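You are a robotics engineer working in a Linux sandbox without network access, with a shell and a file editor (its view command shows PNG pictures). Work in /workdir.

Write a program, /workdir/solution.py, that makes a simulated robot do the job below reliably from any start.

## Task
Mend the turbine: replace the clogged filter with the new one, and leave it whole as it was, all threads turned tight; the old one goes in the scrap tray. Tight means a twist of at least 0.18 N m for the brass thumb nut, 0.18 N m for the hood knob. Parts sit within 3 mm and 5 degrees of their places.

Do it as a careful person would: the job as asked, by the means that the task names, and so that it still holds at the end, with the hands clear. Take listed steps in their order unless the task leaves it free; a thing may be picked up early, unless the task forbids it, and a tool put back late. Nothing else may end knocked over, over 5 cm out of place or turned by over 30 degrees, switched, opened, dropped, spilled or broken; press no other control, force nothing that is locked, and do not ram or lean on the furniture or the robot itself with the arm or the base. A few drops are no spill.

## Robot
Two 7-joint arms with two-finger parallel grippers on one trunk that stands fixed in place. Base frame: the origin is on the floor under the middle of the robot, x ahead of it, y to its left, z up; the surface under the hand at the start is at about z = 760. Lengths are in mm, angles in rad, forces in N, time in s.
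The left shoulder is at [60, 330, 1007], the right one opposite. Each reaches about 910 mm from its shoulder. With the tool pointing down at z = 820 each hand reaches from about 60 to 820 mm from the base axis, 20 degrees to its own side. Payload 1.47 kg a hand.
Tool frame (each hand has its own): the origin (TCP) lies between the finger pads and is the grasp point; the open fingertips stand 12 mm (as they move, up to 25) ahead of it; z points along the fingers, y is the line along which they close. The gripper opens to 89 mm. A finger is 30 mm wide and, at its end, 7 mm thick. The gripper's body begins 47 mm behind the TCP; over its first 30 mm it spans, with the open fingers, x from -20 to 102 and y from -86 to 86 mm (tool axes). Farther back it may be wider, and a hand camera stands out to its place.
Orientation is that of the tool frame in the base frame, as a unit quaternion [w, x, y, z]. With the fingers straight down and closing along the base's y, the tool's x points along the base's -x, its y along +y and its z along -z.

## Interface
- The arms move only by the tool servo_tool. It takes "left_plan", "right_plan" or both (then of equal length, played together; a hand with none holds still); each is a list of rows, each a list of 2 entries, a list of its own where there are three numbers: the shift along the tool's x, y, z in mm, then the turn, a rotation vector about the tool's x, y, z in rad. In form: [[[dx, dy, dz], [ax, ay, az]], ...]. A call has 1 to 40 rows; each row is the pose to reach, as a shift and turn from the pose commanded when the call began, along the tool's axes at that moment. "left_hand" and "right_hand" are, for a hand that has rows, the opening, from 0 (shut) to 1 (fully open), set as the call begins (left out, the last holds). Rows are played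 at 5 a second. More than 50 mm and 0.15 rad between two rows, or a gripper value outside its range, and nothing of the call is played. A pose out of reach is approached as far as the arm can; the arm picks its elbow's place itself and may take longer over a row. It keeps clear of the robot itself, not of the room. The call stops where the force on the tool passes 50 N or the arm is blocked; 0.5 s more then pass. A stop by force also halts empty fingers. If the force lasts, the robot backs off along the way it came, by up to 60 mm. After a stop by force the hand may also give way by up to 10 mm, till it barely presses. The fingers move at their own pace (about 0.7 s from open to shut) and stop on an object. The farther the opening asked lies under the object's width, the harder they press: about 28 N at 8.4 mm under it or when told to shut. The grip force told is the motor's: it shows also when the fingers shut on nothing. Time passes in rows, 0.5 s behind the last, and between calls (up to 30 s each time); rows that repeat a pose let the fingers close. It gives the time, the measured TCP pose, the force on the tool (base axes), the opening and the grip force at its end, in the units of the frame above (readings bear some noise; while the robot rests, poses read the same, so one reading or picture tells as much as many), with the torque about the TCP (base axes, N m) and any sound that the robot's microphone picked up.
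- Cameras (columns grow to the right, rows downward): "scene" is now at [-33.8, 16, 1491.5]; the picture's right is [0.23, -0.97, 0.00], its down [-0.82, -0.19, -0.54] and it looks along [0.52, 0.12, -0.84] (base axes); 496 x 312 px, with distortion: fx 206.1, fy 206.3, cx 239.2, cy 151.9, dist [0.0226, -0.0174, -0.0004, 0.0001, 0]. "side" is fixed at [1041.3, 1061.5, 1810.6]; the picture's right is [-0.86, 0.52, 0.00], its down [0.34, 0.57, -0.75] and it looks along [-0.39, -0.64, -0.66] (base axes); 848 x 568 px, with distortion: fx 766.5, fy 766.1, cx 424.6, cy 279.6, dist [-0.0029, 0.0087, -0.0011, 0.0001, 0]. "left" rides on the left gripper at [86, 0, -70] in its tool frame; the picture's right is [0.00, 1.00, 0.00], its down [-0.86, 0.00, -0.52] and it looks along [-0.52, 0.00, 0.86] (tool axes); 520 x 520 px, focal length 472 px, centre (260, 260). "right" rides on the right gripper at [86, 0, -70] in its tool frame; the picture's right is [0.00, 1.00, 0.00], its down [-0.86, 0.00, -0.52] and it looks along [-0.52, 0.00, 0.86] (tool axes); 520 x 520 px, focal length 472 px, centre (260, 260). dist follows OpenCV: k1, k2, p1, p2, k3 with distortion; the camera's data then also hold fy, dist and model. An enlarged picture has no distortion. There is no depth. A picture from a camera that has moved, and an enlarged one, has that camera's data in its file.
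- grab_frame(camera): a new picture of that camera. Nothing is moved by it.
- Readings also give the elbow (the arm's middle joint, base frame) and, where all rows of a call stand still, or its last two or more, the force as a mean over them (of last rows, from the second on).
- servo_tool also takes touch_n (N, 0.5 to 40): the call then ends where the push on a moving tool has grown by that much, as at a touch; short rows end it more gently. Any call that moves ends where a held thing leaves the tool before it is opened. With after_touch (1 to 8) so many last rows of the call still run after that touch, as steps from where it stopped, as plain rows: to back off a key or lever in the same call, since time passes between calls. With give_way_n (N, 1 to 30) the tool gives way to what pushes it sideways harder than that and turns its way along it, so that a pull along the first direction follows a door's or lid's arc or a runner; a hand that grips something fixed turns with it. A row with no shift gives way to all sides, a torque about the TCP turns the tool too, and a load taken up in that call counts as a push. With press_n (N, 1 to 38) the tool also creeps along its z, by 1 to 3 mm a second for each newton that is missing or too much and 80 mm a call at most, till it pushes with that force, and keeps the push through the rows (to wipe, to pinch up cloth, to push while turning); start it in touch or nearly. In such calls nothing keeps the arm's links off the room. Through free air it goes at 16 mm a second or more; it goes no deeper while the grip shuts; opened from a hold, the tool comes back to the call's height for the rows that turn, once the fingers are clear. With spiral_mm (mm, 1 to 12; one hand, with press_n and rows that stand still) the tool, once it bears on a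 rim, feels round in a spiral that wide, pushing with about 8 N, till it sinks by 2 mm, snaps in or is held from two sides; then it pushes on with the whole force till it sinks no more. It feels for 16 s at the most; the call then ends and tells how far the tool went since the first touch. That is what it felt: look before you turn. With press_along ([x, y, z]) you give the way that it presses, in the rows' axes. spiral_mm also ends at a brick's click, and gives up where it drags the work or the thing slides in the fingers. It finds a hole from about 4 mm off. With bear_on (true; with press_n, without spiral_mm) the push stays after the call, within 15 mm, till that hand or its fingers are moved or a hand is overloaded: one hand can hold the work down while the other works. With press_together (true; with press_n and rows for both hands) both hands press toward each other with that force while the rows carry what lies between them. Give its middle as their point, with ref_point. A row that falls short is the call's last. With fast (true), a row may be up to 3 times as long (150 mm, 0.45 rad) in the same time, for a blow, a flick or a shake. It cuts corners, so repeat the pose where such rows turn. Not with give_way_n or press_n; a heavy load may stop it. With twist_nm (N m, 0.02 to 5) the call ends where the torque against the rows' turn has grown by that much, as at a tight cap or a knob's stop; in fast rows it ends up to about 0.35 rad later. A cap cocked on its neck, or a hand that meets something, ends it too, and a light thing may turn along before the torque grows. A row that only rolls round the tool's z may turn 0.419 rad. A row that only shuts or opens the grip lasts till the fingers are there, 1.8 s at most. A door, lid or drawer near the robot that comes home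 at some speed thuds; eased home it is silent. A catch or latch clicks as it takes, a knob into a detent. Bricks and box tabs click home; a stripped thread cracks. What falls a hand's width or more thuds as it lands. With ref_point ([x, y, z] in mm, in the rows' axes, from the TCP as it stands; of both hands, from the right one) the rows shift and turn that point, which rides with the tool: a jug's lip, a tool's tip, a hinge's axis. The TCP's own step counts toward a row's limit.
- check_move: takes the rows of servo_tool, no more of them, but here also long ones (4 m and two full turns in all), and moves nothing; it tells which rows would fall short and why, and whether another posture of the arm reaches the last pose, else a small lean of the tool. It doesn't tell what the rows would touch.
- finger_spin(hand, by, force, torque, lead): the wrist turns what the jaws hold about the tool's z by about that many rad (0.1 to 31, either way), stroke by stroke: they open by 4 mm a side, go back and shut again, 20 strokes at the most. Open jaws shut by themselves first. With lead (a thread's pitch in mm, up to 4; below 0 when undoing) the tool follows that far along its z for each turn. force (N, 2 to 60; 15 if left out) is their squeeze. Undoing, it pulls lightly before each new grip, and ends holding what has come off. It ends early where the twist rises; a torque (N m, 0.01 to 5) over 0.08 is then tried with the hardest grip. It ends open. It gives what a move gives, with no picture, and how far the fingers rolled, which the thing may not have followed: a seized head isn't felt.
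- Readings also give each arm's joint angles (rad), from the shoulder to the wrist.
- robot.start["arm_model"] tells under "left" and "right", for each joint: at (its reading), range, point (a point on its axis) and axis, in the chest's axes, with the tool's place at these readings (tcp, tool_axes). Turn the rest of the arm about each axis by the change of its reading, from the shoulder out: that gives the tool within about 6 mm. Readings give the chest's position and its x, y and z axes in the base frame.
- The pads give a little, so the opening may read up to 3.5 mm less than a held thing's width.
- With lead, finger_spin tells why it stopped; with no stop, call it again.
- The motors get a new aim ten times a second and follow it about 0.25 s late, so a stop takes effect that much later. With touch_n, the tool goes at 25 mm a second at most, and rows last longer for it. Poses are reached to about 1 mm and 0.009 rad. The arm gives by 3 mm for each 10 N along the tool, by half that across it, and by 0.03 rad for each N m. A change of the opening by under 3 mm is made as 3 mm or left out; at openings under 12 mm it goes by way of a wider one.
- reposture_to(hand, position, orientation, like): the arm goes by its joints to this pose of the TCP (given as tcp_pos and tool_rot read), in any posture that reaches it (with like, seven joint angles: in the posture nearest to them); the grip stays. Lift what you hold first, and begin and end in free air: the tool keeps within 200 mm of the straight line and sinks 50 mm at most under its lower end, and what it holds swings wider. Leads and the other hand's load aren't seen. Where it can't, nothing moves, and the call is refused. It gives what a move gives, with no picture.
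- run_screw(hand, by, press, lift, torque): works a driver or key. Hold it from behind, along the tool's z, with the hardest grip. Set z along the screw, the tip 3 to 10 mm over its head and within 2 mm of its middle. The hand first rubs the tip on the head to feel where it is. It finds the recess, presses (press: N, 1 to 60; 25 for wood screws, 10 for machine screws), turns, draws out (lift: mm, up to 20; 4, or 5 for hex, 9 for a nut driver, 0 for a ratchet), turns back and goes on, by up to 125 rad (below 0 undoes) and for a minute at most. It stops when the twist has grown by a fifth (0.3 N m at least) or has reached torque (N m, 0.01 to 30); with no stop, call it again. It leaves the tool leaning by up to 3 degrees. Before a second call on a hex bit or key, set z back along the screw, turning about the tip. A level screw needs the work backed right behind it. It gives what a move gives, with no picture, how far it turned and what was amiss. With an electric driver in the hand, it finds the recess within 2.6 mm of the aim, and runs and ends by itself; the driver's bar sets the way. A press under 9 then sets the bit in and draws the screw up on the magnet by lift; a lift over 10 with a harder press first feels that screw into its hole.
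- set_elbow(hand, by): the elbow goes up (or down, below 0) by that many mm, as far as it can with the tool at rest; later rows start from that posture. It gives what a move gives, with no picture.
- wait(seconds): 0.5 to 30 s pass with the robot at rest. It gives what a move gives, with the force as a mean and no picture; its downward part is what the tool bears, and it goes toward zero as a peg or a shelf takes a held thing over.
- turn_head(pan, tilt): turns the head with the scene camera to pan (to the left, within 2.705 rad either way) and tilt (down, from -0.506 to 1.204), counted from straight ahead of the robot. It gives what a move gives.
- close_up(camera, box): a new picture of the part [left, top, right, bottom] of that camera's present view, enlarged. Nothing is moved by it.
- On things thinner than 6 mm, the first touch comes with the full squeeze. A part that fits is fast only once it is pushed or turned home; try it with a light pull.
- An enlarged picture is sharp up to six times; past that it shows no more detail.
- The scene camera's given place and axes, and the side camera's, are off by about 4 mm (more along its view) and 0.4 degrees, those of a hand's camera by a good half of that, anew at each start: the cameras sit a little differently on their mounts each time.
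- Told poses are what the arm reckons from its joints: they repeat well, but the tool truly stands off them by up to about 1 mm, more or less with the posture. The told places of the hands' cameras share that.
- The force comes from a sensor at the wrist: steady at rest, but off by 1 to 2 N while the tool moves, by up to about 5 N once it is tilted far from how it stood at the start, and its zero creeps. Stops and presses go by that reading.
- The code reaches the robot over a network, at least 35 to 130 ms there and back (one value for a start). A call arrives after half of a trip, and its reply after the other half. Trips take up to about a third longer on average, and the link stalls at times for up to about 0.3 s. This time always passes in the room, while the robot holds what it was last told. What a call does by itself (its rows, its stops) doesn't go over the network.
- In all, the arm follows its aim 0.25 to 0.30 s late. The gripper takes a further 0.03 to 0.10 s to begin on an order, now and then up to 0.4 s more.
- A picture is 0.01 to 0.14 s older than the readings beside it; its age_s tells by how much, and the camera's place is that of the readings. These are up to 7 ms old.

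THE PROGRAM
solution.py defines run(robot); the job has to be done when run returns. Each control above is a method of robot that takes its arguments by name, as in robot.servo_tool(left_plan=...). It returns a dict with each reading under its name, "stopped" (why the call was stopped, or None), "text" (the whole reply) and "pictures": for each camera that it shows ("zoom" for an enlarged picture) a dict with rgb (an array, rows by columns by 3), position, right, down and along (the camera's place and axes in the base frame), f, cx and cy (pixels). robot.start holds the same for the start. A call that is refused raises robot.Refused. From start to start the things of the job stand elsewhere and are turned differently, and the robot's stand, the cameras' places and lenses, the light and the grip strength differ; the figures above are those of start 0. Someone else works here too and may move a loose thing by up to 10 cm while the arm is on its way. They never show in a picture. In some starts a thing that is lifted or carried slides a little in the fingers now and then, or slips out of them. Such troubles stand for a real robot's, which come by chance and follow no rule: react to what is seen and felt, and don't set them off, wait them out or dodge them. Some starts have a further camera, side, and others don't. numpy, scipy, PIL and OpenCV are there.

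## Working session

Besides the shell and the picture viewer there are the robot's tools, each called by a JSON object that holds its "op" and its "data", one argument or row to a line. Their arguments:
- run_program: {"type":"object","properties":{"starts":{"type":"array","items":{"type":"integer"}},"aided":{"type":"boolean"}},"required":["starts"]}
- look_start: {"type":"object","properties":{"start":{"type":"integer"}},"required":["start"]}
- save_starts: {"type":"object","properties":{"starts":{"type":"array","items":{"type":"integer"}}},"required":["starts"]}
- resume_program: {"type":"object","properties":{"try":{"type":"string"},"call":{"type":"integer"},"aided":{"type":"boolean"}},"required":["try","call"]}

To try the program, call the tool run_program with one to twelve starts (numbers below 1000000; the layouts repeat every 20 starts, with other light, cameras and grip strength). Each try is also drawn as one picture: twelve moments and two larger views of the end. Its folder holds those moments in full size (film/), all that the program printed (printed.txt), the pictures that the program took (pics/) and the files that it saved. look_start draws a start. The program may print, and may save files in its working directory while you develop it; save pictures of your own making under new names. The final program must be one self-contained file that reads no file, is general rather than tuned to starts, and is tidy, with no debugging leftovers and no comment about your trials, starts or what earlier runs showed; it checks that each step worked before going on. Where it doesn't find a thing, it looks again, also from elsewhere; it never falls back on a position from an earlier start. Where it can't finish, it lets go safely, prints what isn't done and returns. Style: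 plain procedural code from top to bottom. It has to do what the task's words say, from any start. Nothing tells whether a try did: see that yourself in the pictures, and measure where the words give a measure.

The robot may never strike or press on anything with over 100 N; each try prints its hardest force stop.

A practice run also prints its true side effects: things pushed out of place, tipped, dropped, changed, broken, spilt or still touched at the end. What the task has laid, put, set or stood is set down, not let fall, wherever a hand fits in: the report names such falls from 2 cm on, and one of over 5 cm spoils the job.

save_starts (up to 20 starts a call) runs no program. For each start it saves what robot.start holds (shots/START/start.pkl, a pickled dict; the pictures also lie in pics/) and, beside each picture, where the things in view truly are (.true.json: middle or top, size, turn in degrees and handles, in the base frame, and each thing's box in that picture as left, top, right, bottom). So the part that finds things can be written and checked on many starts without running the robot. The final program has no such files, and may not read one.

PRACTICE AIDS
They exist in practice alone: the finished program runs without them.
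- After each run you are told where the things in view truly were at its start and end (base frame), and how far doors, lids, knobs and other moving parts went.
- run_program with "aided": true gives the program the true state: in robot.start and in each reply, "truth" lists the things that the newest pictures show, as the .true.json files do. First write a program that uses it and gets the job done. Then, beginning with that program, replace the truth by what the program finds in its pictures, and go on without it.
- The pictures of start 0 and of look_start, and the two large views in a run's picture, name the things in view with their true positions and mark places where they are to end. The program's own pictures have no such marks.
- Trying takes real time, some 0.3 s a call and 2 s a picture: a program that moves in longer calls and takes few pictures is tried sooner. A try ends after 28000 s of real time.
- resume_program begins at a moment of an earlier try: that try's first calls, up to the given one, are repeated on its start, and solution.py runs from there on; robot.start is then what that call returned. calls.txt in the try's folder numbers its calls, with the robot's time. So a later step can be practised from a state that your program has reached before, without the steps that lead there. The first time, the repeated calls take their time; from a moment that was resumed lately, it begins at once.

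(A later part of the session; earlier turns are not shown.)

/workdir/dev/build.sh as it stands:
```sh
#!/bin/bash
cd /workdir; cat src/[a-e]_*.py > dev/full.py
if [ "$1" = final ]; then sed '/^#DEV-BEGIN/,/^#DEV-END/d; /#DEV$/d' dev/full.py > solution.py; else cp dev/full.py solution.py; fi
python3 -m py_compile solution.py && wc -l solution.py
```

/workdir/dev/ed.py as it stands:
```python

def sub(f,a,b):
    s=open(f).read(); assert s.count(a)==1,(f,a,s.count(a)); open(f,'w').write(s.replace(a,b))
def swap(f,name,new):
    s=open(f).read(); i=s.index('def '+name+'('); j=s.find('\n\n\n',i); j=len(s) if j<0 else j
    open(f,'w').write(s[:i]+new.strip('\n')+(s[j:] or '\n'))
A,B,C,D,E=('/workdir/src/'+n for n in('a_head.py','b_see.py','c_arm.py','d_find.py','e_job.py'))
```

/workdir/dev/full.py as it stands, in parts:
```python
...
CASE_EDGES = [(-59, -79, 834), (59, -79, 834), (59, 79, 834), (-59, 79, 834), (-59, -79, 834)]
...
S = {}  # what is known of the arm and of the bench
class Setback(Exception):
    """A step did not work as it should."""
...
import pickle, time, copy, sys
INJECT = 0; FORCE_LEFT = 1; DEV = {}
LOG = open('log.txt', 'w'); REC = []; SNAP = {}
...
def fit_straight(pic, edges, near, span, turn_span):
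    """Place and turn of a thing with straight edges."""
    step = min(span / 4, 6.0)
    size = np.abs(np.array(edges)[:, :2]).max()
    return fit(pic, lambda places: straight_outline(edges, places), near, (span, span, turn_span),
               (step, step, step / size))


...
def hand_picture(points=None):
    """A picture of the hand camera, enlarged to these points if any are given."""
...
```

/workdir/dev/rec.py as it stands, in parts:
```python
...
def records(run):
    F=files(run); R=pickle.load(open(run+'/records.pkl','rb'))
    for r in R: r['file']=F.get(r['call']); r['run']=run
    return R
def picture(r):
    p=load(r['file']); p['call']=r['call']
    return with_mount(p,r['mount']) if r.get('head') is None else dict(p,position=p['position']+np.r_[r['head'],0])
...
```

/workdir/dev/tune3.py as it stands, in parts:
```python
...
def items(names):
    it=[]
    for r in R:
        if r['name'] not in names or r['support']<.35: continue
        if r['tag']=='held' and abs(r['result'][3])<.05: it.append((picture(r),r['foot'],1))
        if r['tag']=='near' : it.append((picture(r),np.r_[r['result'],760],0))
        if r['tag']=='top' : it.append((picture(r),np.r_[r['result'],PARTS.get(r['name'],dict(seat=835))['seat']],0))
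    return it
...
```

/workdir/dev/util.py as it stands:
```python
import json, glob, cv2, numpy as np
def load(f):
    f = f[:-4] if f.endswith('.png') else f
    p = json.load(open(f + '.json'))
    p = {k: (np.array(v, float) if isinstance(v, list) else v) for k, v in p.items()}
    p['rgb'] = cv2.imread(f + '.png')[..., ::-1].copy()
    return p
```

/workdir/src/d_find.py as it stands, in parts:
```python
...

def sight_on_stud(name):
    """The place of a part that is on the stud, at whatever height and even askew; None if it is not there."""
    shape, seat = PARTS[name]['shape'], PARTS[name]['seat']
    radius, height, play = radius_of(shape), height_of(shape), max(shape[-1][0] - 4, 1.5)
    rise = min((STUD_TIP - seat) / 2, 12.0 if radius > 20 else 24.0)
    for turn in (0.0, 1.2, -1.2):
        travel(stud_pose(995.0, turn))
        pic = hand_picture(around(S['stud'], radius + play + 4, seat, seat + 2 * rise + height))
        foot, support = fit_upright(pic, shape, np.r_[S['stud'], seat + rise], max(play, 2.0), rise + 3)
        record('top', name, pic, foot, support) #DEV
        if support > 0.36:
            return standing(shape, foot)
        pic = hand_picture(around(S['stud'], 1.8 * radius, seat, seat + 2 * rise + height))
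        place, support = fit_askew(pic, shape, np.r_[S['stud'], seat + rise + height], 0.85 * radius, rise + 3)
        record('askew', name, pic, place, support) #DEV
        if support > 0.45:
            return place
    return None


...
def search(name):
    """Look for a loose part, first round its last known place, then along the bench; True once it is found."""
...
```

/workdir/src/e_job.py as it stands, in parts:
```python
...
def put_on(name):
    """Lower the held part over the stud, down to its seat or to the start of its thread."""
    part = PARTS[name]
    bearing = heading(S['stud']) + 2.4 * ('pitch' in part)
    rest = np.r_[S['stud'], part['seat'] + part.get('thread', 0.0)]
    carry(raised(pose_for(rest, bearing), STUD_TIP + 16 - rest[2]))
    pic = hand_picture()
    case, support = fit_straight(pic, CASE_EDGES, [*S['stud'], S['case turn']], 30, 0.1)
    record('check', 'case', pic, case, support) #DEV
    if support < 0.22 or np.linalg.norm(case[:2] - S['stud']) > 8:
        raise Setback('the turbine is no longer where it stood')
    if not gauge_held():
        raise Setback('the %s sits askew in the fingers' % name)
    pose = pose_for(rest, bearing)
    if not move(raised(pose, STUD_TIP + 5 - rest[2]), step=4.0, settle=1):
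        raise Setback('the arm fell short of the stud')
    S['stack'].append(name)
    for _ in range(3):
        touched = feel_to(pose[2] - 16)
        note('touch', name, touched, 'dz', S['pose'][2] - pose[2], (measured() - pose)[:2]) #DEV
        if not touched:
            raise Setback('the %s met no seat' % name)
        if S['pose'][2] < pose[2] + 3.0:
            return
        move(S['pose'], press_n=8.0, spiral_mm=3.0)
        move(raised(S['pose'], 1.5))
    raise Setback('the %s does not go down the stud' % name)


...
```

{"op": "run_program", "data": {
  "starts": [5103,5143,5171,5191,5147,5134,5137,5144,5138,5109,5112,5105]
}}

```text
start 5103: the program ran to its end; ended at 1287 s after 339 calls; force stops 0; side effects: none; picture: runs/069_start5103/film.png
truly, at the start (base frame, mm): new filter middle [448.0, -63.0, 782.0], turned 114.0 degrees; filter hood middle [575.0, -80.0, 884.0], turned -90.0 degrees; hood knob middle [575.0, -80.0, 942.0], turned -90.0 degrees; scrap tray top [590.0, -270.0, 764.0], turned -90.0 degrees
truly, at the end (base frame, mm): new filter middle [575.0, -80.0, 861.0], turned 64.0 degrees; filter hood middle [575.0, -80.0, 884.0], turned -90.0 degrees; hood knob middle [575.0, -80.0, 942.0], turned -49.0 degrees; clogged filter middle [589.0, -268.0, 786.0], turned -8.0 degrees; scrap tray top [590.0, -270.0, 764.0], turned -90.0 degrees
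Setback: the hood does not lift off the stud
Done.

start 5143: the program ran to its end; ended at 1453 s after 401 calls; force stops 0; side effects: none; picture: runs/069_start5143/film.png
truly, at the start (base frame, mm): new filter middle [448.0, -63.0, 782.0], turned 114.0 degrees; filter hood middle [575.0, -80.0, 884.0], turned -90.0 degrees; hood knob middle [575.0, -80.0, 942.0], turned -90.0 degrees; scrap tray top [590.0, -270.0, 764.0], turned -90.0 degrees; spray turbine middle [575.0, -73.0, 851.0], turned -90.0 degrees; spray turbine leaflet middle [557.0, 321.0, 893.0], turned -82.0 degrees; rack pole middle [734.0, 118.0, 874.0], turned -152.0 degrees
truly, at the end (base frame, mm): new filter middle [575.0, -80.0, 861.0], turned 99.0 degrees; filter hood middle [575.0, -81.0, 884.0], turned -90.0 degrees; hood knob middle [575.0, -80.0, 942.0], turned -68.0 degrees; clogged filter middle [593.0, -272.0, 786.0], turned -92.0 degrees; scrap tray top [590.0, -270.0, 764.0], turned -90.0 degrees
Setback: the hood does not lift off the stud
Setback: there is no free place for the old filter
Setback: there is no free place for the old filter
Setback: there is no free place for the old filter
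Done.

start 5171: the program ran to its end; ended at 1424 s after 343 calls; force stops 0; side effects: none; picture: runs/069_start5171/film.png
truly, at the start (base frame, mm): new filter middle [462.0, -10.0, 782.0], turned 111.0 degrees; filter hood middle [575.0, -30.0, 884.0], turned -90.0 degrees; hood knob middle [575.0, -30.0, 942.0], turned -90.0 degrees; scrap tray top [590.0, -220.0, 764.0], turned -90.0 degrees; spray turbine middle [575.0, -23.0, 851.0], turned -90.0 degrees; spray turbine leaflet middle [575.0, 311.0, 893.0], turned -96.0 degrees
truly, at the end (base frame, mm): new filter middle [575.0, -30.0, 861.0], turned -107.0 degrees; filter hood middle [574.0, -30.0, 884.0], turned -90.0 degrees; hood knob middle [575.0, -30.0, 942.0], turned -46.0 degrees; clogged filter middle [589.0, -221.0, 786.0], turned 24.0 degrees; scrap tray top [590.0, -220.0, 764.0], turned -90.0 degrees
Done.

start 5191: the program ran to its end; ended at 1311 s after 338 calls; force stops 0; side effects: none; picture: runs/069_start5191/film.png
truly, at the start (base frame, mm): new filter middle [462.0, -10.0, 782.0], turned 111.0 degrees; filter hood middle [575.0, -30.0, 884.0], turned -90.0 degrees; hood knob middle [575.0, -30.0, 942.0], turned -90.0 degrees; scrap tray top [590.0, -220.0, 764.0], turned -90.0 degrees
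truly, at the end (base frame, mm): new filter middle [575.0, -30.0, 861.0], turned -110.0 degrees; filter hood middle [575.0, -31.0, 884.0], turned -90.0 degrees; hood knob middle [575.0, -30.0, 942.0], turned -33.0 degrees; clogged filter middle [588.0, -220.0, 786.0], turned 25.0 degrees; scrap tray top [590.0, -220.0, 764.0], turned -90.0 degrees
Done.

start 5147: the program ran to its end; ended at 1428 s after 389 calls; force stops 0; side effects: none; picture: runs/069_start5147/film.png
truly, at the start (base frame, mm): new filter middle [371.0, -70.0, 782.0], turned 116.0 degrees; filter hood middle [525.0, -80.0, 884.0], turned -90.0 degrees; hood knob middle [525.0, -80.0, 942.0], turned -90.0 degrees; scrap tray top [540.0, -270.0, 764.0], turned -90.0 degrees; spray turbine middle [525.0, -73.0, 851.0], turned -90.0 degrees; scrap tray middle [540.0, -270.0, 772.0], turned -90.0 degrees; spray turbine leaflet middle [485.0, 332.0, 893.0], turned -88.0 degrees; rack pole middle [684.0, 118.0, 874.0], turned -152.0 degrees
truly, at the end (base frame, mm): new filter middle [525.0, -80.0, 861.0], turned 127.0 degrees; filter hood middle [526.0, -80.0, 884.0], turned -90.0 degrees; hood knob middle [525.0, -80.0, 942.0], turned -108.0 degrees; clogged filter middle [536.0, -269.0, 786.0], turned -3.0 degrees; scrap tray top [540.0, -270.0, 764.0], turned -90.0 degrees
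Setback: the turbine is no longer where it stood
Setback: the turbine is no longer where it stood
Done.

start 5134: the program ran to its end; ended at 1250 s after 337 calls; force stops 0; side effects: none; picture: runs/069_start5134/film.png
truly, at the start (base frame, mm): new filter middle [400.0, 72.0, 782.0], turned -37.0 degrees; filter hood middle [525.0, -30.0, 884.0], turned -90.0 degrees; hood knob middle [525.0, -30.0, 942.0], turned -90.0 degrees; scrap tray top [540.0, -220.0, 764.0], turned -90.0 degrees; spray turbine middle [525.0, -23.0, 851.0], turned -90.0 degrees; scrap tray middle [540.0, -220.0, 772.0], turned -90.0 degrees
truly, at the end (base frame, mm): new filter middle [525.0, -30.0, 861.0], turned -38.0 degrees; filter hood middle [525.0, -30.0, 884.0], turned -90.0 degrees; hood knob middle [525.0, -30.0, 942.0], turned -67.0 degrees; clogged filter middle [539.0, -222.0, 786.0], turned 2.0 degrees; scrap tray top [540.0, -220.0, 764.0], turned -90.0 degrees
Done.

start 5137: the program ran to its end; ended at 1287 s after 341 calls; force stops 0; side effects: none; picture: runs/069_start5137/film.png
truly, at the start (base frame, mm): new filter middle [462.0, 116.0, 782.0], turned -114.0 degrees; filter hood middle [525.0, -30.0, 884.0], turned -90.0 degrees; hood knob middle [525.0, -30.0, 942.0], turned -90.0 degrees; scrap tray top [540.0, -220.0, 764.0], turned -90.0 degrees; scrap tray middle [540.0, -220.0, 772.0], turned -90.0 degrees; spray turbine middle [525.0, -23.0, 851.0], turned -90.0 degrees
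truly, at the end (base frame, mm): new filter middle [524.0, -30.0, 861.0], turned -90.0 degrees; filter hood middle [525.0, -30.0, 884.0], turned -90.0 degrees; hood knob middle [525.0, -30.0, 942.0], turned -66.0 degrees; clogged filter middle [541.0, -221.0, 786.0], turned 17.0 degrees; scrap tray top [540.0, -220.0, 764.0], turned -90.0 degrees; spray turbine leaflet middle [495.0, 381.0, 893.0], turned -90.0 degrees
Done.

start 5144: the program ran to its end; ended at 1257 s after 324 calls; force stops 0; side effects: none; picture: runs/069_start5144/film.png
truly, at the start (base frame, mm): new filter middle [452.0, 84.0, 782.0], turned -172.0 degrees; filter hood middle [575.0, 70.0, 884.0], turned -90.0 degrees; hood knob middle [575.0, 70.0, 942.0], turned -90.0 degrees; scrap tray top [590.0, -120.0, 764.0], turned -90.0 degrees; spray turbine middle [575.0, 77.0, 851.0], turned -90.0 degrees; scrap tray middle [590.0, -120.0, 772.0], turned -90.0 degrees
truly, at the end (base frame, mm): new filter middle [575.0, 70.0, 861.0], turned -167.0 degrees; filter hood middle [575.0, 70.0, 884.0], turned -97.0 degrees; hood knob middle [575.0, 70.0, 942.0], turned -61.0 degrees; clogged filter middle [592.0, -120.0, 786.0], turned -115.0 degrees; scrap tray top [590.0, -120.0, 764.0], turned -90.0 degrees
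Done.

start 5138: the program ran to its end; ended at 1297 s after 343 calls; force stops 0; side effects: none; picture: runs/069_start5138/film.png
truly, at the start (base frame, mm): new filter middle [447.0, 224.0, 782.0], turned -1.0 degrees; filter hood middle [575.0, 120.0, 884.0], turned -90.0 degrees; hood knob middle [575.0, 120.0, 942.0], turned -90.0 degrees; scrap tray top [590.0, -70.0, 764.0], turned -90.0 degrees; scrap tray middle [590.0, -70.0, 772.0], turned -90.0 degrees
truly, at the end (base frame, mm): new filter middle [576.0, 120.0, 861.0], turned -8.0 degrees; filter hood middle [575.0, 119.0, 884.0], turned -90.0 degrees; hood knob middle [575.0, 120.0, 942.0], turned -58.0 degrees; clogged filter middle [592.0, -69.0, 786.0], turned -128.0 degrees; scrap tray top [590.0, -70.0, 764.0], turned -90.0 degrees
Setback: the fingers did not close on the plate
Done.

start 5109: the program ran to its end; ended at 1196 s after 319 calls; force stops 0; side effects: none; picture: runs/069_start5109/film.png
truly, at the start (base frame, mm): new filter middle [414.0, 117.0, 782.0], turned -166.0 degrees; filter hood middle [525.0, 20.0, 884.0], turned -90.0 degrees; hood knob middle [525.0, 20.0, 942.0], turned -90.0 degrees; scrap tray top [540.0, -170.0, 764.0], turned -90.0 degrees
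truly, at the end (base frame, mm): new filter middle [525.0, 20.0, 861.0], turned 157.0 degrees; filter hood middle [526.0, 20.0, 884.0], turned -90.0 degrees; hood knob middle [525.0, 20.0, 942.0], turned -63.0 degrees; clogged filter middle [542.0, -172.0, 786.0], turned -114.0 degrees; scrap tray top [540.0, -170.0, 764.0], turned -90.0 degrees
Done.

start 5112: the program ran to its end; ended at 1244 s after 322 calls; force stops 0; side effects: none; picture: runs/069_start5112/film.png
truly, at the start (base frame, mm): new filter middle [406.0, 54.0, 782.0], turned -3.0 degrees; filter hood middle [525.0, 20.0, 884.0], turned -90.0 degrees; hood knob middle [525.0, 20.0, 942.0], turned -90.0 degrees; scrap tray top [540.0, -170.0, 764.0], turned -90.0 degrees; spray turbine middle [525.0, 27.0, 851.0], turned -90.0 degrees; scrap tray middle [540.0, -170.0, 772.0], turned -90.0 degrees
truly, at the end (base frame, mm): new filter middle [525.0, 20.0, 861.0], turned -55.0 degrees; filter hood middle [526.0, 20.0, 884.0], turned -90.0 degrees; hood knob middle [525.0, 20.0, 942.0], turned -92.0 degrees; clogged filter middle [542.0, -171.0, 786.0], turned -114.0 degrees; scrap tray top [540.0, -170.0, 764.0], turned -90.0 degrees; spray turbine leaflet middle [491.0, 440.0, 893.0], turned -90.0 degrees
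Done.

start 5105: the program ran to its end; ended at 1194 s after 319 calls; force stops 0; side effects: none; picture: runs/069_start5105/film.png
truly, at the start (base frame, mm): new filter middle [355.0, 54.0, 782.0], turned 122.0 degrees; filter hood middle [475.0, -30.0, 884.0], turned -90.0 degrees; hood knob middle [475.0, -30.0, 942.0], turned -90.0 degrees; scrap tray top [490.0, -220.0, 764.0], turned -90.0 degrees; rack pole middle [634.0, 168.0, 874.0], turned -152.0 degrees; spray turbine middle [475.0, -23.0, 851.0], turned -90.0 degrees; spray turbine leaflet middle [463.0, 348.0, 893.0], turned -82.0 degrees; rack pole middle [648.0, -8.0, 874.0], turned 161.0 degrees
truly, at the end (base frame, mm): new filter middle [475.0, -30.0, 861.0], turned 128.0 degrees; filter hood middle [476.0, -30.0, 884.0], turned -90.0 degrees; hood knob middle [475.0, -30.0, 942.0], turned -55.0 degrees; clogged filter middle [491.0, -220.0, 786.0], turned -101.0 degrees; scrap tray top [490.0, -220.0, 764.0], turned -90.0 degrees; spray turbine leaflet middle [463.0, 348.0, 893.0], turned -82.0 degrees
Done.
```

```bash
cd /workdir; for s in 5147 5138; do echo == $s; grep -v -E ' tilt [0-9.]+ \[' runs/069_start$s/log.txt | grep -B7 -A2 SETBACK | cut -c1-230; done; grep -E "check case" runs/069_start5147/log.txt
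```

```text
== 5147
   #311 1116s servo  [403.0, -168.4, 828.3] j 0.6 0.7 0.5 1.6 -0.4 1.0 -1.0 F [-0.1, -0.2, -0.4] Tz 0.0 w 43.6  
   #312 1118s servo {'touch_n': 10.0} [402.6, -168.2, 814.8] j 0.5 0.7 0.6 1.6 -0.5 1.0 -1.5 F [-0.2, -0.2, -0.1] Tz 0.0 w 43.6  
   #313 1121s servo {'touch_n': 4.0} [402.5, -168.4, 786.1] j 0.5 0.8 0.6 1.6 -0.5 0.9 -1.5 F [-0.2, -0.4, -0.3] Tz 0.0 w 43.6  
   #314 1122s servo  [402.6, -168.4, 786.9] j 0.5 0.8 0.6 1.6 -0.5 0.9 -1.5 F [0.1, -0.4, 0.7] Tz -0.01 w 28.8  
   #315 1123s servo  [402.9, -167.7, 805.2] j 0.5 0.7 0.6 1.6 -0.5 0.9 -1.5 F [-0.2, -0.3, -0.5] Tz -0.01 w 28.8  
   #316 1132s servo  [526.3, -80.7, 985.0] j 0.8 0.5 -0.1 1.3 0.1 1.3 2.4 F [-0.1, -0.2, -0.8] Tz -0.01 w 28.8  
#317 1132s check case pic 317 [525.93 -72.01  -0.  ] support 0.43 
#317 1132s SETBACK the turbine is no longer where it stood
   #318 1141s servo  [390.2, -144.4, 804.6] j 0.4 0.7 0.6 1.7 -0.5 0.9 -1.5 F [-0.1, -0.3, -0.7] Tz 0.0 w 28.8  
#319 1141s held knob pic 319 [ 0.87 -0.5  -0.71 -0.  ] support 0.67 
--
   #335 1172s servo  [390.2, -144.5, 841.1] j 0.7 0.5 0.4 1.7 -0.2 0.9 0.1 F [-0.2, -0.5, -0.5] Tz -0.01 w 43.6  
   #336 1176s servo {'touch_n': 10.0} [389.6, -144.3, 815.5] j 0.4 0.6 0.7 1.7 -0.5 0.9 -1.5 F [0.0, -0.4, -0.5] Tz 0.0 w 43.6  
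   #337 1179s servo {'touch_n': 4.0} [389.7, -144.2, 787.1] j 0.4 0.7 0.6 1.8 -0.5 0.9 -1.5 F [-0.2, -0.3, -0.5] Tz -0.01 w 43.6  
   #338 1180s servo  [389.7, -144.2, 787.1] j 0.4 0.7 0.6 1.8 -0.5 0.9 -1.5 F [-0.2, -0.4, -0.5] Tz -0.01 w 28.8  
   #339 1182s servo  [389.8, -144.5, 805.3] j 0.4 0.7 0.7 1.7 -0.5 0.9 -1.5 F [-0.4, 0.0, -0.8] Tz -0.01 w 28.8  
   #340 1190s servo  [526.3, -80.3, 985.6] j 0.8 0.5 -0.1 1.3 0.0 1.3 2.4 F [-0.2, -0.3, -0.6] Tz 0.0 w 28.8  
#341 1190s check case pic 341 [526.06 -72.04   0.  ] support 0.42 
#341 1190s SETBACK the turbine is no longer where it stood
   #342 1200s servo  [389.9, -145.2, 804.7] j 0.4 0.7 0.6 1.7 -0.5 0.9 -1.5 F [-0.3, -0.3, -0.5] Tz 0.0 w 28.8  
#343 1200s held knob pic 343 [ 0.22 -0.2   0.38 -0.01] support 0.66 
== 5138
   #202 751s servo {'touch_n': 10.0} [462.6, -230.9, 852.2] j 0.8 1.0 0.4 1.0 -0.3 1.3 0.1 F [0.0, 0.9, 0.4] Tz 0.0 w 88.3  
#203 751s near plate pic 203 [ 462.11 -231.21  767.      0.      0.  ] support 0.66 
#203 751s grip pose plate [ 462.11 -231.21  789.     -0.95    0.      0.  ] (array([ 0.,  0., 22.]), np.float64(0.0)) room 28.19
   #204 754s servo  [462.4, -231.0, 852.4] j 0.8 1.0 0.4 1.0 -0.3 1.3 0.1 F [0.1, 0.7, 0.4] Tz 0.0 w 37.5  
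   #205 756s servo {'touch_n': 10.0} [462.3, -231.7, 812.5] j 0.8 1.0 0.4 1.0 -0.3 1.2 0.1 F [0.1, 0.9, 0.2] Tz 0.01 w 37.5  
   #206 759s servo {'touch_n': 4.0} [461.9, -231.7, 789.5] j 0.8 1.0 0.4 1.0 -0.3 1.1 0.1 F [0.0, 0.8, 0.3] Tz 0.0 w 37.5  
   #207 760s servo  [461.9, -231.7, 789.4] j 0.8 1.0 0.4 1.0 -0.3 1.1 0.1 F [-0.1, 0.8, 0.3] Tz 0.0 w 0.0  
#207 760s SETBACK the fingers did not close on the plate
   #208 761s servo  [461.8, -231.7, 789.4] j 0.8 1.0 0.4 1.0 -0.3 1.1 0.1 F [0.1, 0.9, 0.3] Tz -0.01 w 36.7  
   #209 763s servo {'touch_n': 8.0} [462.0, -231.9, 814.3] j 0.8 1.0 0.4 1.0 -0.3 1.2 0.1 F [0.0, 0.9, 0.1] Tz 0.0 w 36.7  
#199 743s check case pic 199 [527.08 -80.96  -0.01] support 0.52 
#228 797s check case pic 228 [527.   -80.82  -0.  ] support 0.52 
#256 860s check case pic 256 [525.69 -77.05   0.  ] support 0.61 
#291 1074s check case pic 291 [526.6  -80.61  -0.01] support 0.47 
#317 1132s check case pic 317 [525.93 -72.01  -0.  ] support 0.43 
#341 1190s check case pic 341 [526.06 -72.04   0.  ] support 0.42 
#365 1249s check case pic 365 [526.2  -74.99   0.01] support 0.44 
```

```bash
cd /workdir; python3 dev/rec.py 520 3 069_start5147:317,341,365; grep -h "check case" runs/05[3-5]*/log.txt runs/06[89]*/log.txt | wc -l; python3 - <<'EOF'
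import glob,pickle,numpy as np
v=[]
for run in sorted(glob.glob('/workdir/runs/0[4-6]*')):
    try: R=pickle.load(open(run+'/records.pkl','rb'))
    except Exception: continue
    v+=[(round(float(np.linalg.norm(r['result'][:2]-r['stud'])),1),round(float(r['support']),2),run[14:].replace('start',''),r['call']) for r in R if r['tag']=='check']
v.sort(reverse=True); print(len(v),v[:25])
EOF
sed -n '/^def fit_straight/,/^$/p' src/b_see.py; grep -v -E ' tilt [0-9.]+ \[' runs/069_start5138/log.txt | grep -A16 SETBACK | cut -c1-200; grep -l "true" runs/069_start5138/* 2>/dev/null
```

```text
303
587 [(8.3, 0.43, '069_5147', 317), (8.2, 0.42, '069_5147', 341), (5.5, 0.57, '068_5111', 299), (5.5, 0.48, '068_5123', 424), (5.4, 0.44, '069_5147', 365), (5.1, 0.48, '069_5134', 313), (4.3, 0.46, '055_181', 233), (4.2, 0.42, '068_5111', 377), (4.1, 0.46, '053_5018', 267), (3.6, 0.51, '069_5143', 377), (3.4, 0.61, '069_5147', 256), (2.6, 0.65, '069_5105', 234), (2.6, 0.64, '068_5103', 328), (2.6, 0.46, '065_5080', 441), (2.4, 0.6, '069_5134', 251), (2.4, 0.59, '068_5103', 272), (2.4, 0.58, '068_5103', 296), (2.4, 0.58, '054_166', 176), (2.3, 0.58, '069_5191', 253), (2.3, 0.54, '055_191', 231), (2.3, 0.5, '065_5100', 262), (2.3, 0.5, '053_5025', 208), (2.2, 0.47, '044_116', 266), (2.1, 0.64, '068_5123', 291), (2.1, 0.52, '065_5098', 200)]
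def fit_straight(pic, edges, near, span, turn_span):
    """Place and turn of a thing with straight edges."""
    step = min(span / 4, 6.0)
    size = np.abs(np.array(edges)[:, :2]).max()
    return fit(pic, lambda places: straight_outline(edges, places), near, (span, span, turn_span),
               (step, step, step / size))

#207 760s SETBACK the fingers did not close on the plate
   #208 761s servo  [461.8, -231.7, 789.4] j 0.8 1.0 0.4 1.0 -0.3 1.1 0.1 F [0.1, 0.9, 0.3] Tz -0.01 w 36.7  
   #209 763s servo {'touch_n': 8.0} [462.0, -231.9, 814.3] j 0.8 1.0 0.4 1.0 -0.3 1.2 0.1 F [0.0, 0.9, 0.1] Tz 0.0 w 36.7  
   #210 764s servo  [461.8, -231.9, 813.9] j 0.8 1.0 0.4 1.0 -0.3 1.2 0.1 F [0.0, 0.9, 0.3] Tz 0.01 w 88.3  
   #211 769s servo  [575.8, 119.4, 1045.0] j 0.2 0.3 0.3 1.5 -0.1 1.4 0.0 F [0.1, 0.9, 0.4] Tz 0.0 w 88.3  
#212 769s case case pic 212 [575.84 119.47   0.  ] support 0.71 
   #213 771s servo  [576.4, 119.3, 995.0] j 0.2 0.3 0.3 1.6 -0.1 1.3 0.1 F [0.0, 0.7, 0.3] Tz 0.01 w 88.3  
#214 771s tip tip pic 214 [575.2  119.69 942.  ] support 0.54 
#215 771s watch knob pic 215 [452.37 116.83 768.5    0.     0.  ] support 0.71 
#216 771s watch hood pic 216 [463.81  -2.42 809.5    0.     0.  ] support 0.69 
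#217 771s watch nut pic 217 [ 546.26 -159.18  766.5     0.      0.  ] support 0.78 
#218 771s watch old filter pic 218 [592.71 -69.17 786.5    0.     0.  ] support 0.77 
   #219 773s servo  [576.3, 119.2, 995.1] j 0.2 0.3 0.3 1.6 -0.1 1.3 0.1 F [0.0, 0.9, 0.2] Tz 0.01 w 88.3  
   #220 777s servo  [465.5, -236.9, 995.2] j 0.7 0.7 0.4 1.1 -0.3 1.2 0.1 F [0.0, 0.9, 0.4] Tz -0.01 w 88.3  
#221 777s far plate pic 221 [ 514.14 -240.13  767.      3.14    0.  ] support 0.64 
#221 777s other knob pic 221 [342.09   9.42 768.5    0.     0.  ] support 0.0 
#221 777s other hood pic 221 [457.45 -21.84 809.5    0.     0.  ] support 0.16 
```

View /workdir/v1.png

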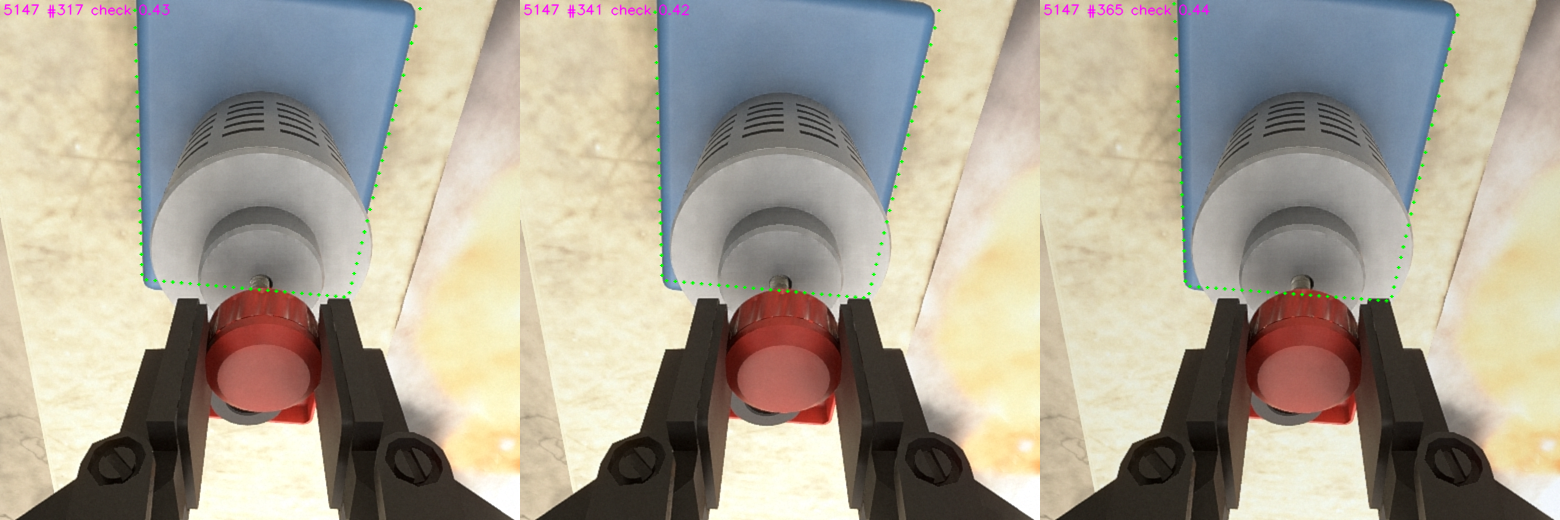

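```bash
cd /workdir; cat > /tmp/chk.py <<'EOF'
import sys; sys.path.insert(0,'/workdir/dev')
from rec import *
import multiprocessing as mp
def job(run):
    out=[]; rng=np.random.default_rng(1)
    for r in records(run):
        if r['tag']!='check' or not r['file']: continue
        p=picture(r); row=[]
        for d in (0,rng.uniform(10,28),rng.uniform(30,100)):
            a=rng.uniform(0,6.3); prior=[*(r['stud']+d*np.array([np.cos(a),np.sin(a)])),0]
            c,s=fit_straight(p,CASE_EDGES,prior,30,0.1); c2,s2=fit_straight(p,CASE_EDGES,prior,2,0.02)
            row.append((np.linalg.norm(c[:2]-prior[:2]),s,s2))
        out.append(row)
    return out
if __name__=='__main__':
    runs=[r for r in sorted(glob.glob('/workdir/runs/055*')+glob.glob('/workdir/runs/06[89]*')) if os.path.exists(r+'/records.pkl')]
    with mp.Pool() as pool: R=np.array(sum(pool.map(job,runs),[]))
    for k in range(3):
        d,s,s2=R[:,k].T
        print(k,len(d),'old alarm',((s<.22)|(d>8)).mean(),'ratio pct',np.percentile(s2/s,[0,1,5,50,95,99,100]),'s2',np.percentile(s2,[0,1,50,95,100]))
        for t in(.8,.85,.9): print('   ',t,'alarm',((s2<max(.22,0))|(s2<t*s)).mean(),' with d>8',((s<.22)|((d>8)&(s2<t*s))).mean())
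EOF
python3 /tmp/chk.py
```

```text
0 183 old alarm 0.01092896174863388 ratio pct [0.92 0.93 0.99 1.   1.   1.   1.  ] s2 [0.41 0.41 0.53 0.65 0.74]
    0.8 alarm 0.0  with d>8 0.0
    0.85 alarm 0.0  with d>8 0.0
    0.9 alarm 0.0  with d>8 0.0
1 183 old alarm 1.0 ratio pct [0.05 0.12 0.19 0.29 0.56 0.73 0.75] s2 [0.02 0.06 0.16 0.28 0.44]
    0.8 alarm 1.0  with d>8 1.0
    0.85 alarm 1.0  with d>8 1.0
    0.9 alarm 1.0  with d>8 1.0
2 183 old alarm 0.994535519125683 ratio pct [-0.21 -0.1  -0.06  0.17  0.5   0.56  0.58] s2 [-0.06 -0.03  0.04  0.18  0.32]
    0.8 alarm 1.0  with d>8 0.994535519125683
    0.85 alarm 1.0  with d>8 0.994535519125683
    0.9 alarm 1.0  with d>8 0.994535519125683
```

```bash
cd /workdir; grep -n -B3 -A4 "no longer where" src/e_job.py; cd dev; python3 - <<'EOF'
from ed import *
s=open(E).read()
import re
i=s.index("    pic = hand_picture()\n    case, support = fit_straight(pic, CASE_EDGES"); j=s.index("        raise Setback('the turbine is no longer where it stood')")
s=s[:i]+"    if not case_unmoved():\n"+s[j:]
open(E,'w').write(s)
sub(D,'''def sight_on_stud(name):''','''def case_unmoved():
    """True if the turbine's known place fits the hand camera's picture about as well as any place round it."""
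    pic, place = hand_picture(), [*S['stud'], S['case turn']]
    support = fit_straight(pic, CASE_EDGES, place, 2, 0.02)[1]
    return support > max(0.22, 0.84 * fit_straight(pic, CASE_EDGES, place, 30, 0.1)[1])


def sight_on_stud(name):''')
sub(A,"FORCE_LEFT = 1","FORCE_LEFT = 0")
EOF
sed -n '/^def put_on/,/^def screw_tight/p' ../src/e_job.py; ./build.sh; cd ..; cat > /tmp/width.py <<'EOF'
import glob,re,collections,numpy as np
# opening after each closing on a part, against the width expected
W={'old filter':55.7,'new filter':55.7,'plate':23.4,'nut':27.5,'hood':39.6,'knob':29.3}
D=collections.defaultdict(list)
for run in sorted(glob.glob('runs/05[3-5]*')+glob.glob('runs/06[89]*')):
    L=open(run+'/log.txt').read().splitlines(); name=None
    for k,l in enumerate(L):
        m=re.search(r'(?:grip pose|top) ([a-z ]+?) (?:pic|\[)',l)
        if m: name=m[1]
        if "{'touch_n': 4.0}" in l and k+1<len(L):
            m=re.search(r' w (\S+)',L[k+1])
            if m and name and 'stopped' not in l: D[name].append((round(float(m[1])-W[name],1),run[5:]))
for n,v in D.items(): v.sort(); print(n,len(v),v[:4],v[len(v)//2][0],v[-3:])
EOF
python3 /tmp/width.py
```

```text
181-    case, support = fit_straight(pic, CASE_EDGES, [*S['stud'], S['case turn']], 30, 0.1)
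182-    record('check', 'case', pic, case, support) #DEV
183-    if support < 0.22 or np.linalg.norm(case[:2] - S['stud']) > 8:
184:        raise Setback('the turbine is no longer where it stood')
185-    if not gauge_held():
186-        raise Setback('the %s sits askew in the fingers' % name)
187-    pose = pose_for(rest, bearing)
188-    if not move(raised(pose, STUD_TIP + 5 - rest[2]), step=4.0, settle=1):
def put_on(name):
    """Lower the held part over the stud, down to its seat or to the start of its thread."""
    part = PARTS[name]
    bearing = heading(S['stud']) + 2.4 * ('pitch' in part)
    rest = np.r_[S['stud'], part['seat'] + part.get('thread', 0.0)]
    carry(raised(pose_for(rest, bearing), STUD_TIP + 16 - rest[2]))
    if not case_unmoved():
        raise Setback('the turbine is no longer where it stood')
    if not gauge_held():
        raise Setback('the %s sits askew in the fingers' % name)
    pose = pose_for(rest, bearing)
    if not move(raised(pose, STUD_TIP + 5 - rest[2]), step=4.0, settle=1):
        raise Setback('the arm fell short of the stud')
    S['stack'].append(name)
    for _ in range(3):
        touched = feel_to(pose[2] - 16)
        note('touch', name, touched, 'dz', S['pose'][2] - pose[2], (measured() - pose)[:2]) #DEV
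        if not touched:
            raise Setback('the %s met no seat' % name)
        if S['pose'][2] < pose[2] + 3.0:
            return
        move(S['pose'], press_n=8.0, spiral_mm=3.0)
        move(raised(S['pose'], 1.5))
    raise Setback('the %s does not go down the stud' % name)


def screw_tight(name):
1509 solution.py
knob 120 [(-0.6, '053_start5046'), (-0.6, '053_start5046'), (-0.6, '053_start5072'), (-0.6, '053_start5072')] -0.5 [(0.7, '069_start5138'), (0.7, '069_start5171'), (0.8, '055_start198')]
hood 132 [(-1.6, '053_start5018'), (-1.6, '054_start164'), (-1.6, '054_start164'), (-1.5, '053_start5062')] 0.1 [(0.5, '068_start5111'), (0.5, '069_start5134'), (0.5, '069_start5134')]
nut 127 [(-1.3, '053_start5046'), (-1.3, '054_start167'), (-1.3, '054_start169'), (-1.3, '055_start191')] -0.6 [(0.6, '054_start178'), (0.6, '055_start184'), (0.6, '069_start5138')]
plate 128 [(-23.4, '055_start184'), (-23.4, '069_start5138'), (-0.6, '053_start5003'), (-0.6, '069_start5144')] 0.5 [(0.7, '069_start5143'), (0.7, '069_start5147'), (0.7, '069_start5147')]
old filter 83 [(-1.0, '055_start197'), (-1.0, '068_start5127'), (-1.0, '068_start5127'), (-1.0, '069_start5134')] -0.2 [(0.4, '068_start5117'), (0.4, '068_start5151'), (0.5, '069_start5147')]
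new filter 61 [(-1.0, '055_start183'), (-1.0, '055_start197'), (-1.0, '068_start5107'), (-1.0, '068_start5123')] -0.2 [(0.4, '055_start185'), (0.4, '069_start5143'), (13.8, '069_start5137')]
```

```bash
cd /workdir; grep -A8 "grip pose new filter" runs/069_start5137/log.txt | cut -c1-220; grep -h -E "touch nut|top nut" runs/069*/log.txt | cut -c1-70 | paste - - - | head -14
```

```text
#191 701s grip pose new filter [464.15 113.27 820.46  -1.09   0.13   0.07] (array([ 2.87,  0.  , 37.96]), np.float64(-0.14999999999999997)) room 8.07
   #192 703s servo  [462.3, 116.2, 906.7] j 1.0 0.0 -0.5 2.2 0.0 0.9 -1.2 F [-0.9, -0.2, 0.0] Tz 0.01 w 69.5  
   #193 706s servo  [464.2, 113.4, 996.7] j 1.0 0.1 -0.5 1.9 -0.1 1.3 -0.6 F [-0.5, 0.0, 0.0] Tz 0.0 w 69.5  
   #194 714s servo {'touch_n': 4.0} [464.0, 113.3, 876.8] j 1.1 0.2 -0.6 2.1 0.0 1.0 -0.6 F [-1.1, -0.4, 0.4] Tz -0.03 w 69.5  
   #195 718s servo {'touch_n': 4.0} [463.8, 113.1, 820.4] j 1.0 0.3 -0.5 2.1 0.1 0.9 -0.6 F [-0.2, 0.0, 0.4] Tz 0.0 w 69.5  
   #196 720s servo  [463.9, 113.1, 820.5] j 1.0 0.3 -0.5 2.1 0.1 0.9 -0.6 F [0.0, -0.1, 0.2] Tz 0.01 w 55.5  
   #197 721s servo  [463.6, 113.3, 838.3] j 1.0 0.3 -0.5 2.1 0.1 0.9 -0.6 F [-0.8, -0.2, -0.4] Tz -0.01 w 55.5  
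   #198 726s servo  [527.9, -32.3, 1022.0] j 1.0 0.6 -0.5 1.0 0.3 1.7 -0.1 F [-0.8, -0.3, 0.2] Tz -0.01 w 55.5  
#199 726s check case pic 199 [526.55 -30.79  -0.  ] support 0.57 
#86 318s top nut pic 86 [574.31 -79.67 899.66] support 0.68 	#257 845s touch nut True dz -1.08 [ 0.3  -0.77]	#275 1032s top nut pic 275 [574.24 -79.39 898.19] support 0.68 
#85 312s top nut pic 85 [475.32 -30.34 899.  ] support 0.68 	#237 759s touch nut True dz -1.33 [-0.31 -0.8 ]	#255 945s top nut pic 255 [475.37 -30.31 897.62] support 0.67 
#86 320s top nut pic 86 [525.7   21.2  898.59] support 0.68 	#236 759s touch nut True dz -1.14 [ 0.05 -0.38]	#254 943s top nut pic 254 [525.65  21.57 897.59] support 0.67 
#87 323s top nut pic 87 [525.33  19.72 898.62] support 0.67 	#240 802s touch nut True dz -1.41 [ 0.15 -0.72]	#258 990s top nut pic 258 [525.21  19.84 897.94] support 0.65 
#86 312s top nut pic 86 [524.84 -29.02 899.44] support 0.67 	#254 823s touch nut True dz -0.48 [ 0.44 -0.56]	#272 1003s top nut pic 272 [524.94 -29.   897.81] support 0.67 
#86 319s top nut pic 86 [525.42 -30.16 899.28] support 0.68 	#258 846s touch nut True dz -0.72 [ 0.27 -0.4 ]	#276 1036s top nut pic 276 [525.13 -29.76 897.62] support 0.66 
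#86 318s top nut pic 86 [574.7  119.75 898.78] support 0.67 	#260 861s touch nut True dz -1.51 [-0.03 -0.87]	#278 1043s top nut pic 278 [574.72 120.   897.62] support 0.65 
#86 314s top nut pic 86 [574.89 -79.8  899.78] support 0.68 	#298 962s touch nut True dz -0.68 [-0.22 -0.42]	#316 1153s top nut pic 316 [574.57 -79.46 898.06] support 0.67 
#85 314s top nut pic 85 [574.76  70.19 899.16] support 0.69 	#239 816s touch nut True dz -0.92 [-0.4  -0.05]	#257 1000s top nut pic 257 [574.7   70.54 897.19] support 0.66 
#86 324s top nut pic 86 [525.71 -80.23 899.16] support 0.69 	#259 867s touch nut True dz -0.49 [ 0.01 -0.27]	#277 1053s top nut pic 277 [525.82 -80.42 898.22] support 0.69 
#85 321s top nut pic 85 [574.76 -29.69 899.72] support 0.69 	#261 982s touch nut True dz -0.56 [-0.08 -0.65]	#279 1167s top nut pic 279 [574.19 -29.58 898.16] support 0.66 
#85 317s top nut pic 85 [575.67 -30.46 899.09] support 0.69 	#256 866s touch nut True dz -1.59 [ 0.25 -0.12]	#274 1056s top nut pic 274 [575.53 -30.46 897.75] support 0.67 
```

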